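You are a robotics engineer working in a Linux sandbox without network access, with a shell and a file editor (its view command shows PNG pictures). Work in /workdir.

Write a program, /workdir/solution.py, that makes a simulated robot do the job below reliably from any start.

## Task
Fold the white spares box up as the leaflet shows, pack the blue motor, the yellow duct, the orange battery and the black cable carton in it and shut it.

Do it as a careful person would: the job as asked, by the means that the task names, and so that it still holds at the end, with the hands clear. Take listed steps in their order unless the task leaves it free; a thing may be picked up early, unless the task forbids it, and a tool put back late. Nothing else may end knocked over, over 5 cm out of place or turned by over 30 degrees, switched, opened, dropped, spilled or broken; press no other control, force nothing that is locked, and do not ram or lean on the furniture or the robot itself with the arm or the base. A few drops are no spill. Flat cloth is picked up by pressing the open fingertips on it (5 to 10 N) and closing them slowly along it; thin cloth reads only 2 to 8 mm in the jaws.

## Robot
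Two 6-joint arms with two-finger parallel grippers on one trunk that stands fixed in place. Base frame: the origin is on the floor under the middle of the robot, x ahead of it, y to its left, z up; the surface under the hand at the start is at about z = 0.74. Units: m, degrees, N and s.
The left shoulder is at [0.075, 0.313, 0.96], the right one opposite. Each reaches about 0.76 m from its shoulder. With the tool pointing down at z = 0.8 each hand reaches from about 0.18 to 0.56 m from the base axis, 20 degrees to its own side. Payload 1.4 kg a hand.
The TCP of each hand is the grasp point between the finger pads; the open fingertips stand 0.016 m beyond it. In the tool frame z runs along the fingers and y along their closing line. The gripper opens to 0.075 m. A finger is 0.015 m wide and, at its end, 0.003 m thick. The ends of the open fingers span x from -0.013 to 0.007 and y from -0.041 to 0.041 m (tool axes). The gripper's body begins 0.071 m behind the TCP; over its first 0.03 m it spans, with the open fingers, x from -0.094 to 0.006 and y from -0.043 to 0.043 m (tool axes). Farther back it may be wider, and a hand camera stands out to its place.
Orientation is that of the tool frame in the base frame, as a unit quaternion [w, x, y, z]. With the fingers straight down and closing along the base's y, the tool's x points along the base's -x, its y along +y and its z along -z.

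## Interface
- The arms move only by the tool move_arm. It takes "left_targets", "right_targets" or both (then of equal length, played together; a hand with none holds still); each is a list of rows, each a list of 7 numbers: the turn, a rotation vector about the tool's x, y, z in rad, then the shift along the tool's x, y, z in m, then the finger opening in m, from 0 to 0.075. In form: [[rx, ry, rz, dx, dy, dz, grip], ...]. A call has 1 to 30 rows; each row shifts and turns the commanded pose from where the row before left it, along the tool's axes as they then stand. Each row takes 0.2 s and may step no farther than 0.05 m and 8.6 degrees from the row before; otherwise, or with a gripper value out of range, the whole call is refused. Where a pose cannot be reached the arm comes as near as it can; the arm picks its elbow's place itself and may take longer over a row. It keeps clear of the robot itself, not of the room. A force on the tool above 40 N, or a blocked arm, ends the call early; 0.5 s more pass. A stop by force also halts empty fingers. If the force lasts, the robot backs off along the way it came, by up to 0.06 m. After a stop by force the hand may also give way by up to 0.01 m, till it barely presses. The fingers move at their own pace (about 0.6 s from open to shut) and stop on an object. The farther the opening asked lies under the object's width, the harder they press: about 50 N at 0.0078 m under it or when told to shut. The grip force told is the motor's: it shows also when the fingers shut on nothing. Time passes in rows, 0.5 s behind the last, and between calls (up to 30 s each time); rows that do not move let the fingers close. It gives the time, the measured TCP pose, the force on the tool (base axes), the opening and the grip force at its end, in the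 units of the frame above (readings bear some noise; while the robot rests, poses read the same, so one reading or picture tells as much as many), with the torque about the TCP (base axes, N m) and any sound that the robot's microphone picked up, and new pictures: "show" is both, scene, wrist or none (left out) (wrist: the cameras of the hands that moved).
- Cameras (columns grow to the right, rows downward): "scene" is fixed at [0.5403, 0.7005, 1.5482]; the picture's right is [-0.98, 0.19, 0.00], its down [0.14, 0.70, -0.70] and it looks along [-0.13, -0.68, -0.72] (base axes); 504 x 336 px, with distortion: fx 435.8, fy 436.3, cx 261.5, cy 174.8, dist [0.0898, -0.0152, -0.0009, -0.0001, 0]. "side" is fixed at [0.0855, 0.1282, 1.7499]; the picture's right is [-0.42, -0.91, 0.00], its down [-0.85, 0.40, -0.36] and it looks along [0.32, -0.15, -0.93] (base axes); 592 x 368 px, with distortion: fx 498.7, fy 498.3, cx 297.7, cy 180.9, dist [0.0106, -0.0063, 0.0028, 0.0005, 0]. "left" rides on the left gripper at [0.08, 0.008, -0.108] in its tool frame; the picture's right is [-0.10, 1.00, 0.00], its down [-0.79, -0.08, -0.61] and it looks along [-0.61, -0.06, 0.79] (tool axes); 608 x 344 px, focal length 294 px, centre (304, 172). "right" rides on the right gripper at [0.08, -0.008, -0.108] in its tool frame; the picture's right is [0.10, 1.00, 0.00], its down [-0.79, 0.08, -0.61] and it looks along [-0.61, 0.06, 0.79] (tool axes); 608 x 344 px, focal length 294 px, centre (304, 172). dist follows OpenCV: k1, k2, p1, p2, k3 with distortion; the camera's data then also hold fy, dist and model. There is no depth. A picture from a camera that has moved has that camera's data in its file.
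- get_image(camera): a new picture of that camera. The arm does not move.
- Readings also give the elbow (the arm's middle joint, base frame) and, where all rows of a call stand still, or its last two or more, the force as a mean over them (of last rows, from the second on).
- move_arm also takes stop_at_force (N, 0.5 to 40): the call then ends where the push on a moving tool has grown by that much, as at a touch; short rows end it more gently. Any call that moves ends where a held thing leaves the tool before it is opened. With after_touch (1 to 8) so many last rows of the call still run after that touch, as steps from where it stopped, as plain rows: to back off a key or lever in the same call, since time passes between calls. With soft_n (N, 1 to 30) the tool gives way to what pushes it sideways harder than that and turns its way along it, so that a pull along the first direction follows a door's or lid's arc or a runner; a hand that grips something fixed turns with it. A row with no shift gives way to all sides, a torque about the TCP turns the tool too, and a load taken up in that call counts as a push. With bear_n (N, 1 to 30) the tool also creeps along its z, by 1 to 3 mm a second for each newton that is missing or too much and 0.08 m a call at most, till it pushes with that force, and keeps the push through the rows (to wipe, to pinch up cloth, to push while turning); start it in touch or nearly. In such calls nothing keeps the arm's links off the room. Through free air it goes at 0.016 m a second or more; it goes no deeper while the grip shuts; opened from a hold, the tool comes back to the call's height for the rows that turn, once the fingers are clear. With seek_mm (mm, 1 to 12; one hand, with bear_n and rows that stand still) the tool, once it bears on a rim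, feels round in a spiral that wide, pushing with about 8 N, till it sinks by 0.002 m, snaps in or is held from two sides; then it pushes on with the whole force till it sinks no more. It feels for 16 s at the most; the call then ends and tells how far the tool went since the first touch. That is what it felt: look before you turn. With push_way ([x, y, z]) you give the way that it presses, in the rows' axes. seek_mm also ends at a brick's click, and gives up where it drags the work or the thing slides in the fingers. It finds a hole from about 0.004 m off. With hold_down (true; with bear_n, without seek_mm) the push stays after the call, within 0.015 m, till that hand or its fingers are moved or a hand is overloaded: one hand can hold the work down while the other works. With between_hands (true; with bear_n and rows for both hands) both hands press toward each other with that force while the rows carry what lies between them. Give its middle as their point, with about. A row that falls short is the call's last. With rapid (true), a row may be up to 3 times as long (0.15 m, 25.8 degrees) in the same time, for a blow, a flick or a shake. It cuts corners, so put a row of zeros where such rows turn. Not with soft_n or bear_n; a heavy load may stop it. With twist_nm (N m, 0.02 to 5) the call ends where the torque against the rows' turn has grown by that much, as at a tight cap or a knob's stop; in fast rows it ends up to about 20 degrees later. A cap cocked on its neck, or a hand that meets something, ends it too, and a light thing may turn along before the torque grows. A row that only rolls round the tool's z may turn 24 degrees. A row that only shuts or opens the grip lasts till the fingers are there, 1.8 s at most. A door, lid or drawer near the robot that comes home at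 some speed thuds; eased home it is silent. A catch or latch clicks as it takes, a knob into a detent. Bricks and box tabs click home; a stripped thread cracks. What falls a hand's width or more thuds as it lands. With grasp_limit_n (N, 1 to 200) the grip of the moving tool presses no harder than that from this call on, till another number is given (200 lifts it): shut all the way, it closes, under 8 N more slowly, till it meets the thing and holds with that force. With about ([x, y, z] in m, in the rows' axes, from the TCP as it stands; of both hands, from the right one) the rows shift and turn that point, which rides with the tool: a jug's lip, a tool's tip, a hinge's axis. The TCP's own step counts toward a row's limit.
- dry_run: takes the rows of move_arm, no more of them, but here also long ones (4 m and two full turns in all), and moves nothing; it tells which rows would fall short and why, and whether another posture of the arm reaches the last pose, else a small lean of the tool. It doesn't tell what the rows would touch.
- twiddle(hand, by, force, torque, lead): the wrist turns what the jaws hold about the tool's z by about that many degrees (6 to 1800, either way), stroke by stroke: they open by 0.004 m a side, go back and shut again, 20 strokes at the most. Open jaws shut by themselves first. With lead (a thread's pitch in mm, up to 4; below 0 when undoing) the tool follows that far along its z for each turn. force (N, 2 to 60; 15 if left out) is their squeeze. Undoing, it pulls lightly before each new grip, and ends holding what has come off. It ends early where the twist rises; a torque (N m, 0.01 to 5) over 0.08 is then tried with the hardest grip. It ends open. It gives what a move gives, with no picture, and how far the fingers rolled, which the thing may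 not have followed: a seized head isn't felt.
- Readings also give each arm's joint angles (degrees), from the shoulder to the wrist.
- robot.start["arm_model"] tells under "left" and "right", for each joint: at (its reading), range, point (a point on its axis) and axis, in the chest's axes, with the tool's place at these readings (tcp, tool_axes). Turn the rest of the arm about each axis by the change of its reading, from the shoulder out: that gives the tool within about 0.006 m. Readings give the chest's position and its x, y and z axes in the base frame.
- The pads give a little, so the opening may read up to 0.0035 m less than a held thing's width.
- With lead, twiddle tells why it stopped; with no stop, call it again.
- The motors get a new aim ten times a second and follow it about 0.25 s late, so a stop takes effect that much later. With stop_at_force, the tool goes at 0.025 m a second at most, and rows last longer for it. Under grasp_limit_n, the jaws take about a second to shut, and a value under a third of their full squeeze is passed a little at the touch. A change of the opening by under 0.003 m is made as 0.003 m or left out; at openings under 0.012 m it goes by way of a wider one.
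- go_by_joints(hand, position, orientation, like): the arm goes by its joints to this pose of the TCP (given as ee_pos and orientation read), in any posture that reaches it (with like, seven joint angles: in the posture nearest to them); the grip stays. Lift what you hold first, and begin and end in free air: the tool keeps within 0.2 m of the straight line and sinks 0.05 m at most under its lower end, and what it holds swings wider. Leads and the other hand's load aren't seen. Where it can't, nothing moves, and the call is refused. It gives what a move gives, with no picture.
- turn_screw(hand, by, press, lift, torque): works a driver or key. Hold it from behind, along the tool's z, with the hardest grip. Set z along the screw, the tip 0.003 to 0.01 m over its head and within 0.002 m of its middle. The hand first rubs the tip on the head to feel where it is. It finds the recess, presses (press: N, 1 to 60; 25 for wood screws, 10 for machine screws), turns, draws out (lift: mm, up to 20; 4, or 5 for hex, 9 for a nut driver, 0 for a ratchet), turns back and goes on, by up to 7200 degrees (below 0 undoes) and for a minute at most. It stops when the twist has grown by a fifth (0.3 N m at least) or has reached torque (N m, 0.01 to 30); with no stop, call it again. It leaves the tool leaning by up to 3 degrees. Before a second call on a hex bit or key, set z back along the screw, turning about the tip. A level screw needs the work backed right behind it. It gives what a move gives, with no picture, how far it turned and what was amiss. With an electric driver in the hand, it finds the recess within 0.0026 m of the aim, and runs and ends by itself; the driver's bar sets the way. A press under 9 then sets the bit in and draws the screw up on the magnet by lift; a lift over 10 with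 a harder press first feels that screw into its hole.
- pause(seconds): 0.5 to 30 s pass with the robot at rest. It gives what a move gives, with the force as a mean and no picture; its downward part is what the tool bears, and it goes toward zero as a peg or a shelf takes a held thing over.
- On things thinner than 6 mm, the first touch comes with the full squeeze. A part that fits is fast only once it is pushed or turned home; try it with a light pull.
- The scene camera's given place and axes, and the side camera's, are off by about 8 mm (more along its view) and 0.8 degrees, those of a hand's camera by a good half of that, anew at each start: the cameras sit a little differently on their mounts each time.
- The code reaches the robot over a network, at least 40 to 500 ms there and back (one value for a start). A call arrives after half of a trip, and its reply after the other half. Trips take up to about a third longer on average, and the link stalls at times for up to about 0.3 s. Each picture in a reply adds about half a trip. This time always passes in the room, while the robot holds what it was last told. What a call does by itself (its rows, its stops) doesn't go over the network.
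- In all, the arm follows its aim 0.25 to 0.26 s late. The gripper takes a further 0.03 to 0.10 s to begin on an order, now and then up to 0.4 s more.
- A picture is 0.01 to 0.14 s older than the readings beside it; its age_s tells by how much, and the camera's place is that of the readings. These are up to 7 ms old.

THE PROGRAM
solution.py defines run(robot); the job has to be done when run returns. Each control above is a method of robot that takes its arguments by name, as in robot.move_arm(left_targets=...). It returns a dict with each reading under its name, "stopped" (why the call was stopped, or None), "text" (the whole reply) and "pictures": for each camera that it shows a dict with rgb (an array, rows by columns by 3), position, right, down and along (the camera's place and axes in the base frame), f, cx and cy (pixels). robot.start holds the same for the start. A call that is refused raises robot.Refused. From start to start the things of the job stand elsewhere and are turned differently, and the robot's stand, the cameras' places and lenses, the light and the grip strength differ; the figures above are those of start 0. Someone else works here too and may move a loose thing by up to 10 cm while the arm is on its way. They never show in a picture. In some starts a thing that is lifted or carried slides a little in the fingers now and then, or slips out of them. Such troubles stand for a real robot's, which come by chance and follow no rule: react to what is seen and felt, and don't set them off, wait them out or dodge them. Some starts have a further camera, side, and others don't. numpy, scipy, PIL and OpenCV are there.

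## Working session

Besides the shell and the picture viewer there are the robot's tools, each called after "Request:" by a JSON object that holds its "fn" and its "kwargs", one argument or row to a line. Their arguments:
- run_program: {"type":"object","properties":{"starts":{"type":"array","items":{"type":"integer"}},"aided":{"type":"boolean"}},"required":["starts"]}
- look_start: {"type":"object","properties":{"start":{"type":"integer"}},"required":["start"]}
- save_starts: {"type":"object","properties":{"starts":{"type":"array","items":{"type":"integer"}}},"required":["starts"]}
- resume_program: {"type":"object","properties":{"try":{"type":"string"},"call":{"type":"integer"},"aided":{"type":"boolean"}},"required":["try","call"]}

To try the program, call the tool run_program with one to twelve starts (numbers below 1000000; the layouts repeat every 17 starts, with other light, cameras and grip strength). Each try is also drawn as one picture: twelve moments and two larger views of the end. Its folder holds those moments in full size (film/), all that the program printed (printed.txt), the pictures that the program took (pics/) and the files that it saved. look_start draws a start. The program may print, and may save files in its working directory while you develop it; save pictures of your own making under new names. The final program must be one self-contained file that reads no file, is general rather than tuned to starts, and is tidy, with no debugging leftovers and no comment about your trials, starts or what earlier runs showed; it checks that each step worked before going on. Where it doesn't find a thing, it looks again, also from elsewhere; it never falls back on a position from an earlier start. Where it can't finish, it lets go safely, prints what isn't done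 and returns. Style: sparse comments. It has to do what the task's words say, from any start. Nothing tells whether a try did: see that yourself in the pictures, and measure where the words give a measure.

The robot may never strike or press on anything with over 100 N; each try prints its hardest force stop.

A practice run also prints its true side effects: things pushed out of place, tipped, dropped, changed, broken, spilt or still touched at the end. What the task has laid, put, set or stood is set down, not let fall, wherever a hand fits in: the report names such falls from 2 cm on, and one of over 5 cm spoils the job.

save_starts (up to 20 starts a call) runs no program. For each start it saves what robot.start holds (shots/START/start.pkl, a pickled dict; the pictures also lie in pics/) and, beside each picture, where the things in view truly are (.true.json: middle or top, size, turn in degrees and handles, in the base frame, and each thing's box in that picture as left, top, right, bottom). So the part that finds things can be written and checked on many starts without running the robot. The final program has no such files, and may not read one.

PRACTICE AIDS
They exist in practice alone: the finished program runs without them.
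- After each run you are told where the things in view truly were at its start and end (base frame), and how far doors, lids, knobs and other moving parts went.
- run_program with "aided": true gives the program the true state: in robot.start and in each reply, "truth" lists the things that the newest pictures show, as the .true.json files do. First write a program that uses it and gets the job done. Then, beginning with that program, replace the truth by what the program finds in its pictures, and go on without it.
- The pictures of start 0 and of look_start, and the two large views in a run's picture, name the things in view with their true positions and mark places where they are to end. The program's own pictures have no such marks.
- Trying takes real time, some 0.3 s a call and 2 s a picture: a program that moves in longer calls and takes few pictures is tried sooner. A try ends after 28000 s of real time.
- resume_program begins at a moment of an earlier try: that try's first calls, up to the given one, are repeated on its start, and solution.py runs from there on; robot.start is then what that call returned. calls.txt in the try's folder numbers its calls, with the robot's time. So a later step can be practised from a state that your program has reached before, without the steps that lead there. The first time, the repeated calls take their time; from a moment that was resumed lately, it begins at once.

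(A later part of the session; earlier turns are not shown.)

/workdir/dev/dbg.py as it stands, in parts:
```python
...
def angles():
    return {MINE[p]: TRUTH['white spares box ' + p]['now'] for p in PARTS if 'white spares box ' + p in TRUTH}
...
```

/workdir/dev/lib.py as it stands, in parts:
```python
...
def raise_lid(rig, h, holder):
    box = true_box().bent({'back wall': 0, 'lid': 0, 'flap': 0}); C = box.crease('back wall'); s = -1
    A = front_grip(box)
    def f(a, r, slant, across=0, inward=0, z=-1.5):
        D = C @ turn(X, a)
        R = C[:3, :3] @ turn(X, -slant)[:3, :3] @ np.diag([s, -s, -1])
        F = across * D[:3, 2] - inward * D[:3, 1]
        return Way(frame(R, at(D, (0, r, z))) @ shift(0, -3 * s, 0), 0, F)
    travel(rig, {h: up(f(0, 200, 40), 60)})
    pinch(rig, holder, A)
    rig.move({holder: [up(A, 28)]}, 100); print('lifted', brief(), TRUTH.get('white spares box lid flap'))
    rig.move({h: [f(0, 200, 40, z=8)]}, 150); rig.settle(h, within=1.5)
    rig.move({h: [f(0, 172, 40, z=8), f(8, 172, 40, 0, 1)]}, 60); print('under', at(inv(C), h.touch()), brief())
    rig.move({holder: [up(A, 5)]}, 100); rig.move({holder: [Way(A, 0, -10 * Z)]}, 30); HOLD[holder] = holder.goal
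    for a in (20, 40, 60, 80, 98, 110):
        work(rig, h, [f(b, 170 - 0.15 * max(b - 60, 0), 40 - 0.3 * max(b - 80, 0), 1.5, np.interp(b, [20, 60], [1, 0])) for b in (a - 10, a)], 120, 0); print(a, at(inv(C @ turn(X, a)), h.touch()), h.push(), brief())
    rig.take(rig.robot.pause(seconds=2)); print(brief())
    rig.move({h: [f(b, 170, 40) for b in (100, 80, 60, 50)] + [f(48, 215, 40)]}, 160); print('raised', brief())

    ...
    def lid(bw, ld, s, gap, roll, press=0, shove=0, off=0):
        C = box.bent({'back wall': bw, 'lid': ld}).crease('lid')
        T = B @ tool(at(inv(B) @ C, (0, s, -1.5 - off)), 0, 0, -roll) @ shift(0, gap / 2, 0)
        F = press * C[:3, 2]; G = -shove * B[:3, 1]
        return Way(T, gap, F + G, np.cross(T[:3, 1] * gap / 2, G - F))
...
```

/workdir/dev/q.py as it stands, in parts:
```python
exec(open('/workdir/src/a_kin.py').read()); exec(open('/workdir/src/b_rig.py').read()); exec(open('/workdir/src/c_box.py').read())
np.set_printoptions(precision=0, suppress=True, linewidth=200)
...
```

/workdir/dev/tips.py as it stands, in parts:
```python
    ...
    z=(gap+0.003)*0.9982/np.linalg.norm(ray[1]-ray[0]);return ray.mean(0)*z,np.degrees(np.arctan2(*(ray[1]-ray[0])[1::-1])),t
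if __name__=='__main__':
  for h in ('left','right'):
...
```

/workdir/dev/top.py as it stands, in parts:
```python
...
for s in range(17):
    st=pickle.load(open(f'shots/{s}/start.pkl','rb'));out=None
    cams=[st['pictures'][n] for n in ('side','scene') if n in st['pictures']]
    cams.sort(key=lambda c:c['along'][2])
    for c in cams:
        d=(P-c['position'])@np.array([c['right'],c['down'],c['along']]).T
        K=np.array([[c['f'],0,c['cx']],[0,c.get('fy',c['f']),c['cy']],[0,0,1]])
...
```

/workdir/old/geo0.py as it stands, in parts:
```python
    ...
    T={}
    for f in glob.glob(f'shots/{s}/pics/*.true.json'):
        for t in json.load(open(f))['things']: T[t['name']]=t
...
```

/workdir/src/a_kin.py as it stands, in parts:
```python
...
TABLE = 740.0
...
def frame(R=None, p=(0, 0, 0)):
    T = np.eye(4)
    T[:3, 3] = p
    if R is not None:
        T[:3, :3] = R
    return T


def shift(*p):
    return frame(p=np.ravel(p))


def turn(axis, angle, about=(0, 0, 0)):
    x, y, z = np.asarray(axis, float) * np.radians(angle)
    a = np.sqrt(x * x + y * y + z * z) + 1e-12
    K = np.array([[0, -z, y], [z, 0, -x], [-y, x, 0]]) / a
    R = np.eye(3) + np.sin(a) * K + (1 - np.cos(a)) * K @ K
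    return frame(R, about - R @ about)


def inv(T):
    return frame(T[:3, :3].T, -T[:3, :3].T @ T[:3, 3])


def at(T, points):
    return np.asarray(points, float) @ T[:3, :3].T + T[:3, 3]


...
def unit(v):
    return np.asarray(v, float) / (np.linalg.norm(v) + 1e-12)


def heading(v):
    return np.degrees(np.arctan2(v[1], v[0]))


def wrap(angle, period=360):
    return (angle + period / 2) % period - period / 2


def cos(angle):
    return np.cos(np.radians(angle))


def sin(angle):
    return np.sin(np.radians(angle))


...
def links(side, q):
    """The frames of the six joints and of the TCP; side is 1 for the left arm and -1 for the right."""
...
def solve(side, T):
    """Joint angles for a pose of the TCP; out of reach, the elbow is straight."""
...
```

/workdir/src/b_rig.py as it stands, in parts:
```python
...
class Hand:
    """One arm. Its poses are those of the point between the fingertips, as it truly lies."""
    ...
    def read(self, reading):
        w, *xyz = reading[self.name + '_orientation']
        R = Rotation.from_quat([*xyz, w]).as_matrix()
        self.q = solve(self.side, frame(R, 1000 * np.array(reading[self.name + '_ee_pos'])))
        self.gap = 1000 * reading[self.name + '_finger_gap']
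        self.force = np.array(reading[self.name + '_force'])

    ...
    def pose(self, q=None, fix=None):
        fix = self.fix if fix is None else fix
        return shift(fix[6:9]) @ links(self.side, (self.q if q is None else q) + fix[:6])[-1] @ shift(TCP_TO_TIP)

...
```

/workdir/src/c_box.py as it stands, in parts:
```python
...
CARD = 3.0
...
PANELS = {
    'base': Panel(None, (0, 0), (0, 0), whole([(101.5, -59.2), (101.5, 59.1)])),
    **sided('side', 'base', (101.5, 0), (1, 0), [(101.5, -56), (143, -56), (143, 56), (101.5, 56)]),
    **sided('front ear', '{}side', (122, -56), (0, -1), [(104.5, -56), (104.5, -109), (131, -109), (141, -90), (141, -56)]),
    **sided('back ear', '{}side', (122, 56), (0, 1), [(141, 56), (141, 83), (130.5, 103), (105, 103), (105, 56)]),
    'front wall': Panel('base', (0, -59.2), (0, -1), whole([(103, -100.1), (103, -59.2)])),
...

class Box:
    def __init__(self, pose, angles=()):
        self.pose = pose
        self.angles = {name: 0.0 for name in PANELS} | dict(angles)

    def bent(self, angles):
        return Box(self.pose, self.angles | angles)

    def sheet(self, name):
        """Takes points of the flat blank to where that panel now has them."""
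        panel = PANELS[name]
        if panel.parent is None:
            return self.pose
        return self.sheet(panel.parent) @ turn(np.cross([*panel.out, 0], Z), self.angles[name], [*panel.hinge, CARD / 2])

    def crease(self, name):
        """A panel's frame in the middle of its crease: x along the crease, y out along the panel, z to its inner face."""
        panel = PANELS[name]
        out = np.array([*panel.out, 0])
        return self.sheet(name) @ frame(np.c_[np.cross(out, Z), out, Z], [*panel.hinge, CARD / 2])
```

```bash
cd /workdir && mkdir -p old/src1 && cp src/* old/src1/ && cp dev/lib.py dev/dbg.py dev/fake.py dev/clear.py old/src1/
python - <<'E'
s=open('src/c_box.py').read()
i=s.index('class Box:')
s=s[:i]+'''NAMES = list(PANELS)


def flat_map():
    """Which panel lies at each half millimetre of the flat blank."""
    cells = np.full((1000, 1000), -1, np.int16)
    for k, panel in enumerate(PANELS.values()):
        cv2.fillPoly(cells, [np.int32(np.round(2 * np.array(panel.outline) + 500))], k)
    return cells


FLAT = flat_map()


def panel_at(points):
    cells = np.clip(np.nan_to_num(2 * points[..., :2] + 500.5), 0, 999).astype(int)
    return FLAT[cells[..., 1], cells[..., 0]]


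def rims():
    """Points round every panel, with their panel and their outward normal."""
    rows = []
    for k, panel in enumerate(PANELS.values()):
        corners = np.c_[panel.outline, np.zeros(len(panel.outline))]
        sense = np.sign(np.cross(corners, np.roll(corners, -1, 0))[:, 2].sum())
        for a, b in zip(corners, np.roll(corners, -1, 0)):
            count = int(np.linalg.norm(b - a) / 5)
            rows += [(k, a + (b - a) * (i + 0.5) / count, sense * np.cross(unit(b - a), Z)) for i in range(count)]
    return map(np.array, zip(*rows))


RIM_PANEL, RIM, RIM_OUT = rims()
RIM_CUT = panel_at(RIM + 0.8 * RIM_OUT) < 0
EXTENT = np.array([(np.min(p.outline, 0), np.max(p.outline, 0)) for p in PANELS.values()])


class Box:
    def __init__(self, pose, angles=()):
        self.pose = pose
        self.angles = {name: 0.0 for name in NAMES[1:]} | dict(angles)
        sheets = {'base': pose}
        for name, angle in self.angles.items():
            parent, hinge, (x, y), _ = PANELS[name]
            sheets[name] = sheets[parent] @ turn((y, -x, 0), angle, (*hinge, CARD / 2))
        self.sheets = np.array(list(sheets.values()))

    def bent(self, angles):
        return Box(self.pose, self.angles | angles)

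    def moved(self, pose):
        return Box(pose, self.angles)

    def crease(self, name):
        """A panel's frame in the middle of its crease: x along the crease, y out along the panel, z to its inner face."""
        _, hinge, (x, y), _ = PANELS[name]
        return self.sheets[NAMES.index(name)] @ frame(np.array([[y, x, 0], [-x, y, 0], [0, 0, 1]]), (*hinge, CARD / 2))

    def placed(self, panels, points):
        """Where points of the flat blank lie now."""
        return np.einsum('nij,nj->ni', self.sheets[panels, :3, :3], points) + self.sheets[panels, :3, 3]

    def local(self, points):
        """The points as each panel sees them, in the frame of the flat blank."""
        return (np.atleast_2d(points) - self.sheets[:, None, :3, 3]) @ self.sheets[:, :3, :3]

    def hits(self, eye, points):
        """For each panel and point: at which share of the way the line of sight meets the panel."""
        start, end = self.local(eye), self.local(points)
        share = (CARD * (start[..., 2] > 0) - start[..., 2]) / (end[..., 2] - start[..., 2] + 1e-9)
        met = panel_at(start + share[..., None] * (end - start)) == np.arange(len(NAMES))[:, None]
        return np.where(met & (share > 0), share, np.inf)

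    def distance(self, points):
        local = self.local(points)
        beside = np.maximum(EXTENT[:, :1] - local[..., :2], local[..., :2] - EXTENT[:, 1:]).clip(0)
        return np.sqrt((beside ** 2).sum(2) + (local[..., 2] - CARD / 2) ** 2).min(0) - CARD / 2

    def rim(self):
        return self.placed(RIM_PANEL, RIM)


def spot(x, y, yaw=0):
    return shift(x, y, TABLE) @ turn(Z, yaw)


def where(pose):
    return np.array([*pose[:2, 3], heading(pose[:3, 0])])
'''
open('src/c_box.py','w').write(s)
E
cat > src/d_eye.py <<'E'


# ---- seeing ----

CELL = 4
GRID = np.stack([*np.meshgrid(np.arange(80, 920, CELL), np.arange(-620, 620, CELL), indexing='ij')], -1)


def cell(points):
    """Row and column of the table's grid under the points."""
    index = np.round((np.asarray(points)[..., :2] - GRID[0, 0]) / CELL).astype(int)
    return tuple(np.moveaxis(np.clip(index, 0, np.array(GRID.shape[:2]) - 1), -1, 0))


def lens(picture):
    return frame(np.array([picture[k] for k in ('right', 'down', 'along')]).T, 1000 * np.array(picture['position']))


class View:
    """One picture; eye is the pose of its camera."""

    def __init__(self, name, picture, eye):
        self.name, self.picture, self.eye = name, picture, eye
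        self.rgb = np.asarray(picture['rgb'], np.float32)
        self.white = self.rgb.min(2)
        self.focal = np.array([picture['f'], picture.get('fy', picture['f'])])
        self.hidden = np.zeros(self.white.shape, np.uint8)

    def pixels(self, points, eye=None):
        x, y, z = np.moveaxis(at(inv(self.eye if eye is None else eye), points), -1, 0)
        x, y = x / np.maximum(z, 1e-3), y / np.maximum(z, 1e-3)
        k1, k2, p1, p2, k3 = self.picture.get('dist', np.zeros(5))
        r = np.minimum(x * x + y * y, 1.2)
        gain = 1 + r * (k1 + r * (k2 + r * k3)) + 2 * (p1 * y + p2 * x)
        uv = np.stack([x * gain + p2 * r, y * gain + p1 * r], -1) * self.focal + [self.picture['cx'], self.picture['cy']]
        return np.where(z[..., None] > 5, uv - 0.5, -1e4).clip(-1e4, 1e4)

    def hide(self, balls):
        """Masks what stands in the way, given as rows of x, y, z and radius."""
        for ball in balls:
            ray = ball[:3] - self.eye[:3, 3]
            if ray @ self.eye[:3, 2] > ball[3] + 8:
                u = unit(np.cross(ray, self.eye[:3, 0]))
                ring = ball[:3] + (1.15 * ball[3] + 2) * (RING[:, :1] * u + RING[:, 1:] * np.cross(unit(ray), u))
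                if (self.pixels(ring) > -1e4).all():
                    cv2.fillConvexPoly(self.hidden, np.int32(self.pixels(ring).round()), 1)

    def sample(self, image, uv):
        return map_coordinates(image, [uv[..., 1], uv[..., 0]], order=1, cval=np.nan)

    def open(self, uv):
        return self.sample(np.float32(self.hidden), uv) == 0

    def from_above(self, height=0):
        """The picture laid on the table's grid, with NaN where it shows nothing of it."""
        uv = np.float32(self.pixels(np.dstack([GRID, np.full(GRID.shape[:2], TABLE + height)])))
        return np.where(self.open(uv)[..., None], cv2.remap(self.rgb, uv, None, cv2.INTER_LINEAR), np.nan)


RING = np.array([(cos(a), sin(a)) for a in range(0, 360, 30)])
Edges = namedtuple('Edges', 'panels points uv normals')


def edges(view, box):
    """Where the picture should step from white card to a cut edge or to the table."""
    eye = view.eye[:3, 3]
    upper = (box.local(eye)[RIM_PANEL, 0, 2] > CARD / 2)[:, None]
    near, far = RIM + CARD * Z * upper, RIM + CARD * Z * ~upper
    points = box.placed(RIM_PANEL, near)
    ray = points - eye
    reach = np.linalg.norm(ray, axis=1)
    across = np.cross(box.placed(RIM_PANEL, near + np.cross(Z, RIM_OUT)) - points, ray)
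    across *= np.sign((across * (box.placed(RIM_PANEL, near + RIM_OUT) - points)).sum(1))[:, None]
    across *= (reach / view.focal[0] / (np.linalg.norm(across, axis=1) + 1e-9))[:, None]
    strip = ((box.placed(RIM_PANEL, far) - points) * across).sum(1) / ((across ** 2).sum(1) + 1e-9)
    inner, outer = (box.hits(eye, points + across * s[:, None]) for s in (np.full(len(RIM), -1.5), strip.clip(0) + 1.5))
    others = np.where(np.arange(len(NAMES))[:, None] == RIM_PANEL, np.inf, np.minimum(inner, outer))
    free = others.min(0) > 1 - 5 / reach
    inner, outer, dark = np.isfinite(inner.min(0)), np.isfinite(outer.min(0)), RIM_CUT & (strip > 0.9)
    first, second = free & inner & (dark | ~outer), free & dark & outer
    panels, flat = np.r_[RIM_PANEL[first], RIM_PANEL[second]], np.r_[near[first], far[second]]
    points, along = box.placed(panels, flat), np.cross(Z, np.r_[RIM_OUT[first], RIM_OUT[second]])
    uv = view.pixels(points)
    normals = (view.pixels(box.placed(panels, flat + along)) - uv)[:, ::-1] * [1, -1]
    normals *= np.sign((normals * (view.pixels(points + np.r_[across[first], -across[second]]) - uv)).sum(1))[:, None]
    normals /= np.linalg.norm(normals, axis=1)[:, None] + 1e-9
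    seen = view.open(uv + 3 * normals) & view.open(uv - 3 * normals) & normals.any(1)
    return Edges(panels[seen], flat[seen], uv[seen], normals[seen])


def steps(view, found, radius):
    """The fall in brightness across each edge, at offsets up to radius, and these offsets."""
    offsets = np.arange(-radius - 1, radius + 1.1, 0.5)
    line = view.sample(view.white, found.uv[:, None] + offsets[:, None] * found.normals[:, None])
    inside, outside = line[:, :-4], line[:, 4:]
    lit = np.clip(3 * inside / np.nanmax(np.c_[line, np.ones(len(line))], 1)[:, None] - 1.4, 0, 1)
    return np.nan_to_num(lit * (inside - outside) / (inside + 20)), offsets[2:-2]


def support(view, box, radius=1.5):
    """How well the picture bears out each edge, from -1 to 1."""
    found = edges(view, box)
    return found.panels, np.clip(steps(view, found, radius)[0].max(1, initial=0) / 0.1 - 1, -1, 1)


def match(view, box, radius):
    """The edges, moved to where the picture has them."""
    found = edges(view, box)
    fall, offsets = steps(view, found, radius + 1)
    best = offsets[(fall * (1 - 0.5 * np.abs(offsets) / (radius + 2))).argmax(1)][:, None]
    peak = np.where(np.abs(offsets - best) < 1.6, fall, 0)
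    weight = (peak - 0.4 * peak.max(1)[:, None]).clip(0) + 1e-9
    moved = found._replace(uv=found.uv + found.normals * ((weight @ offsets) / weight.sum(1))[:, None])
    return Edges(*(column[peak.max(1) > 0.08] for column in moved))


def refine(views, model, x, sigma, radii, extra=lambda x: ()):
    """Fits x, which is expected within sigma of zero; model(x) gives the box and the cameras' poses."""
    for radius in radii:
        box, eyes = model(x)
        for view, eye in zip(views, eyes):
            view.eye = eye
        found = [match(view, box, radius) for view in views]

        def misses(x):
            box, eyes = model(x)
            return np.concatenate([((view.pixels(box.placed(e.panels, e.points), eye) - e.uv) * e.normals).sum(1)
                                   for view, eye, e in zip(views, eyes, found)] + [extra(x), x / sigma])

        miss = misses(x)
        J = np.array([(misses(x + 0.01 * row) - miss) / 0.01 for row in np.diag(sigma)]).T
        count, step, weight = sum(len(e.uv) for e in found), np.zeros(len(x)), np.ones(len(miss))
        for slack in radius * np.array([1, 0.6, 0.4, 0.3, 0.25, 0.25]):
            weight[:count] = 0.3 / (1 + ((miss + J @ step)[:count] / slack) ** 2) / max(slack, 0.6) ** 2
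            information = J.T @ (J * weight[:, None])
            step = -np.linalg.solve(information, J.T @ (weight * miss))
        x = x + step * sigma
    for view, eye in zip(views, model(x)[1]):
        view.eye = eye
    return x, sigma * np.sqrt(np.diag(np.linalg.inv(information)))


def search(views, box, yaws):
    """The likeliest poses of the box anywhere on the table, best first."""
    maps = []
    for view in views:
        white = np.log(view.from_above(CARD).min(2) + 10)
        table = np.nanmedian(white[cell([250, -250])[0]:cell([600, 300])[0], cell([250, -250])[1]:cell([600, 300])[1]])
        maps.append(np.nan_to_num(white))
    return maps
E
```

```text
(no output)
```

```bash
cd /workdir && python - <<'E'
s=open('src/d_eye.py').read()
i=s.index('def search(')
s=s[:i]+'''def search(views, box, yaws):
    """For each turn the place where the box fits the pictures best, the likeliest first."""
    maps, rough = [], []
    for view in views:
        white = view.from_above(CARD).min(2)
        table, card = np.nanpercentile(white[30:140, 80:240], [35, 93])
        maps.append(np.float32(np.nan_to_num(np.clip(4 * (white - table) / (card - table + 1) - 1.6, -1, 1))))
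    for yaw in yaws:
        turned, score = box.moved(spot(*box.pose[:2, 3], yaw)), 0
        for view, white in zip(views, maps):
            rim, eye, shape = turned.rim(), view.eye[:3, 3], np.zeros((161, 161), np.float32)
            rim = eye + (rim - eye) * (eye[2] - TABLE - CARD) / (eye[2] - rim[:, 2:])
            for k in range(len(NAMES)):
                corners = (rim[RIM_PANEL == k, :2] - box.pose[:2, 3])[:, ::-1] / CELL + 80
                cv2.fillConvexPoly(shape, cv2.convexHull(np.int32(corners.round())), 1)
            halo = cv2.dilate(shape, np.ones((9, 9))) - shape
            score = score + cv2.filter2D(white, -1, shape / shape.sum() - halo / halo.sum(), borderType=cv2.BORDER_CONSTANT)
        rough.append((score.max(), *GRID.reshape(-1, 2)[score.argmax()], yaw))
    return [box.moved(spot(*place)) for _, *place in sorted(rough, reverse=True)]
'''
a=s.index('    def hide('); b=s.index('    def sample(')
s=s[:a]+'''    def hide(self, parts):
        """Masks what stands in the way; each part is a cluster of balls."""
        for balls in parts:
            uv = self.pixels(balls[:, None, :3] + (1.1 * balls[:, None, 3:] + 3) * AROUND).reshape(-1, 2)
            if (uv[:, 0] > -1e4).sum() > 2:
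                cv2.fillConvexPoly(self.hidden, cv2.convexHull(np.int32(uv[uv[:, 0] > -1e4])), 1)

'''+s[b:]
s=s.replace("RING = np.array([(cos(a), sin(a)) for a in range(0, 360, 30)])\n","AROUND = np.array([unit(np.array(v) - 1) for v in np.ndindex(3, 3, 3)])\n")
s=s.replace("self.hidden = np.zeros(self.white.shape, np.uint8)","self.hidden = np.zeros(self.white.shape, np.float32)").replace("self.sample(np.float32(self.hidden), uv)","self.sample(self.hidden, uv)")
s=s.replace("np.where(z[..., None] > 5, uv - 0.5, -1e4).clip(-1e4, 1e4)","np.where(z[..., None] > 15, uv.clip(-9e3, 9e3) - 0.5, -1e4)")
open('src/d_eye.py','w').write(s)
s=open('src/a_kin.py').read()
s=s.rstrip()+'''


FINGER = np.array([(x, r, z, r) for z, r, xs in ((12, 4, (-5, 2)), (2, 4, (-18, -8, 2)), (-12, 7, (-29, -15, -1)),
                                                 (-28, 10, (-41, -22, -4)), (-48, 14, (-66, -37, -8))) for x in xs], float)
PALM = np.array([(x, y, -75, 17) for x in (-78, -55, -33, -10) for y in (-32, -11, 11, 32)], float)
WRIST = np.array([(-44, 0, z, 33) for z in (-110, -140, -170, -205)], float)
CAMERA = np.array([(20, 0, -105, 9), (40, 0, -105, 9), (60, 0, -105, 9), (83, 0, -115, 19)], float)
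PLATE = np.array([(x, y, z, 0) for x in (-150, 158) for y in (-420, 420) for z in (860, 890)], float)


def body(side, q, gap):
    """The arm as clusters of balls (x, y, z, radius): two fingers, palm, wrist, camera, forearm and upper arm."""
    frames = links(side, q)
    finger = FINGER + [0, gap / 2, 0, 0]
    parts = [np.c_[at(frames[-1], balls[:, :3]), balls[:, 3]] for balls in (finger, finger * [1, -1, 1, 1], PALM, WRIST, CAMERA)]
    return parts + [np.c_[np.linspace(frames[i][:3, 3], frames[i + 1][:3, 3], 6), np.linspace(*radii, 6)]
                    for i, radii in ((2, (62, 42)), (1, (55, 55)))]
'''
open('src/a_kin.py','w').write(s)
E
cat > dev/v1.py <<'E'
import pickle,json,glob,time,sys
exec(''.join(open('src/'+f).read() for f in('a_kin.py','b_rig.py','c_box.py','d_eye.py')))
np.set_printoptions(precision=1,suppress=True,linewidth=200)
def draw(view,box,zoom=2):
    I=view.rgb[...,::-1]*(1-0.4*view.hidden[...,None]*[0,1,1]); I=cv2.resize(np.uint8(I),None,fx=zoom,fy=zoom,interpolation=cv2.INTER_CUBIC)
    e=edges(view,box); s=support(view,box)[1]
    for u,k in zip(e.uv,s): cv2.circle(I,tuple(np.int32((u+.5)*zoom)),1,(0,255,0) if k>0 else (0,0,255),-1)
    return I
def tile(ims,n,h=None):
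    H=max(i.shape[0] for i in ims);W=max(i.shape[1] for i in ims)
    ims=[np.pad(i,((0,H-i.shape[0]),(0,W-i.shape[1]),(0,0))) for i in ims]; ims+=[ims[0]*0]*(-len(ims)%n)
    return np.vstack([np.hstack(ims[i:i+n]) for i in range(0,len(ims),n)])
if __name__=='__main__':
  ims=[]
  for s in range(17):
    d=pickle.load(open(f'shots/{s}/start.pkl','rb')); t0=time.time()
    hands=[Hand(n,d) for n in('left','right')]
    T=[t for f in glob.glob(f'shots/{s}/pics/*.true.json') for t in (lambda j:j if isinstance(j,list) else j.get('things',j))(json.load(open(f))) if t['name']=='white spares box'][0]
    out=[]
    for n in('scene','side'):
        v=View(n,d['pictures'][n],lens(d['pictures'][n])); v.hide([p for h in hands for p in body(h.side,h.q,h.gap)]+[PLATE])
        b=search([v],Box(spot(400,0)),range(0,360,5))[0]
        x,sd=refine([v],lambda x:(b.moved(b.pose@spot(*x)@shift(0,0,-TABLE)),[v.eye]),np.zeros(3),np.array([10,10,5.]),(6,4,2,2))
        b=b.moved(b.pose@spot(*x)@shift(0,0,-TABLE)); e=where(b.pose)-[T['centre'][0]*1e3,T['centre'][1]*1e3,T['yaw']];e[2]=wrap(e[2])
        sp=support(v,b)[1]; out+=[e,len(sp),round(sp.mean(),2)]
        if s in(0,6,11): ims.append(draw(v,b,1.5))
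    print(s,*out,round(time.time()-t0,1))
  cv2.imwrite('v/a.png',tile(ims,2))
E
python dev/v1.py
```

```text
0 [-7.7  1.8 -0.2] 264 1.0 [ 5.8 -7.6 -0.4] 266 1.0 0.8
1 [-10.8   0.4  -0.9] 297 0.95 [ 6.2 -6.  -0.9] 226 0.97 0.7
2 [-17.7  14.4  -1.3] 180 0.99 [-13.5  -4.5  -0.2] 231 1.0 0.7
3 [ 1.5 24.4  0.6] 261 0.97 [ 0.7 -9.3 -0.5] 261 0.98 0.7
4 [ -5.9 -17.   -0.7] 259 0.95 [-3.   6.   0.1] 267 0.99 0.7
5 [-7.3 -9.6 -1.1] 242 0.93 [456.7 -31.6 -28.7] 265 -0.02 0.7
6 [ 1.5 -2.9 -0.4] 265 1.0 [452.4 -20.  -83. ] 265 -0.31 0.7
7 [-10.3  13.   -0.4] 234 1.0 [ 3.   3.1 -0.2] 231 1.0 0.7
8 [13.6 -3.4 -0.3] 173 0.87 [ 5.5 -0.6  0.7] 203 0.99 0.7
9 [-14.2  -0.9  -0. ] 200 0.83 [ 2.5  3.5 -0.2] 208 1.0 0.7
10 [15.9 14.  -0.5] 263 0.19 [-0.5 -0.6 -0.1] 183 0.99 0.7
11 [27.  -5.9  1.7] 232 0.85 [ 2.3  5.8 -0.4] 145 1.0 0.7
12 [ 410.6 -115.7  103.7] 254 -0.03 [3.1 6.  0.9] 192 0.99 0.7
13 [ 6.6 21.6 -0.6] 158 0.98 [-5.3 -7.7 -0.5] 184 0.92 0.7
14 [-6.4  9.5 -1.5] 253 0.75 [ 418.4   -5.5 -110.8] 195 -0.2 0.7
15 [-3.9 12.7 -0.1] 260 1.0 [ 5.3 11.6 -0.2] 267 1.0 0.7
16 [341.7 -26.3 -57.1] 189 -0.2 [  4.  -15.8  -0.3] 199 0.98 0.7
```

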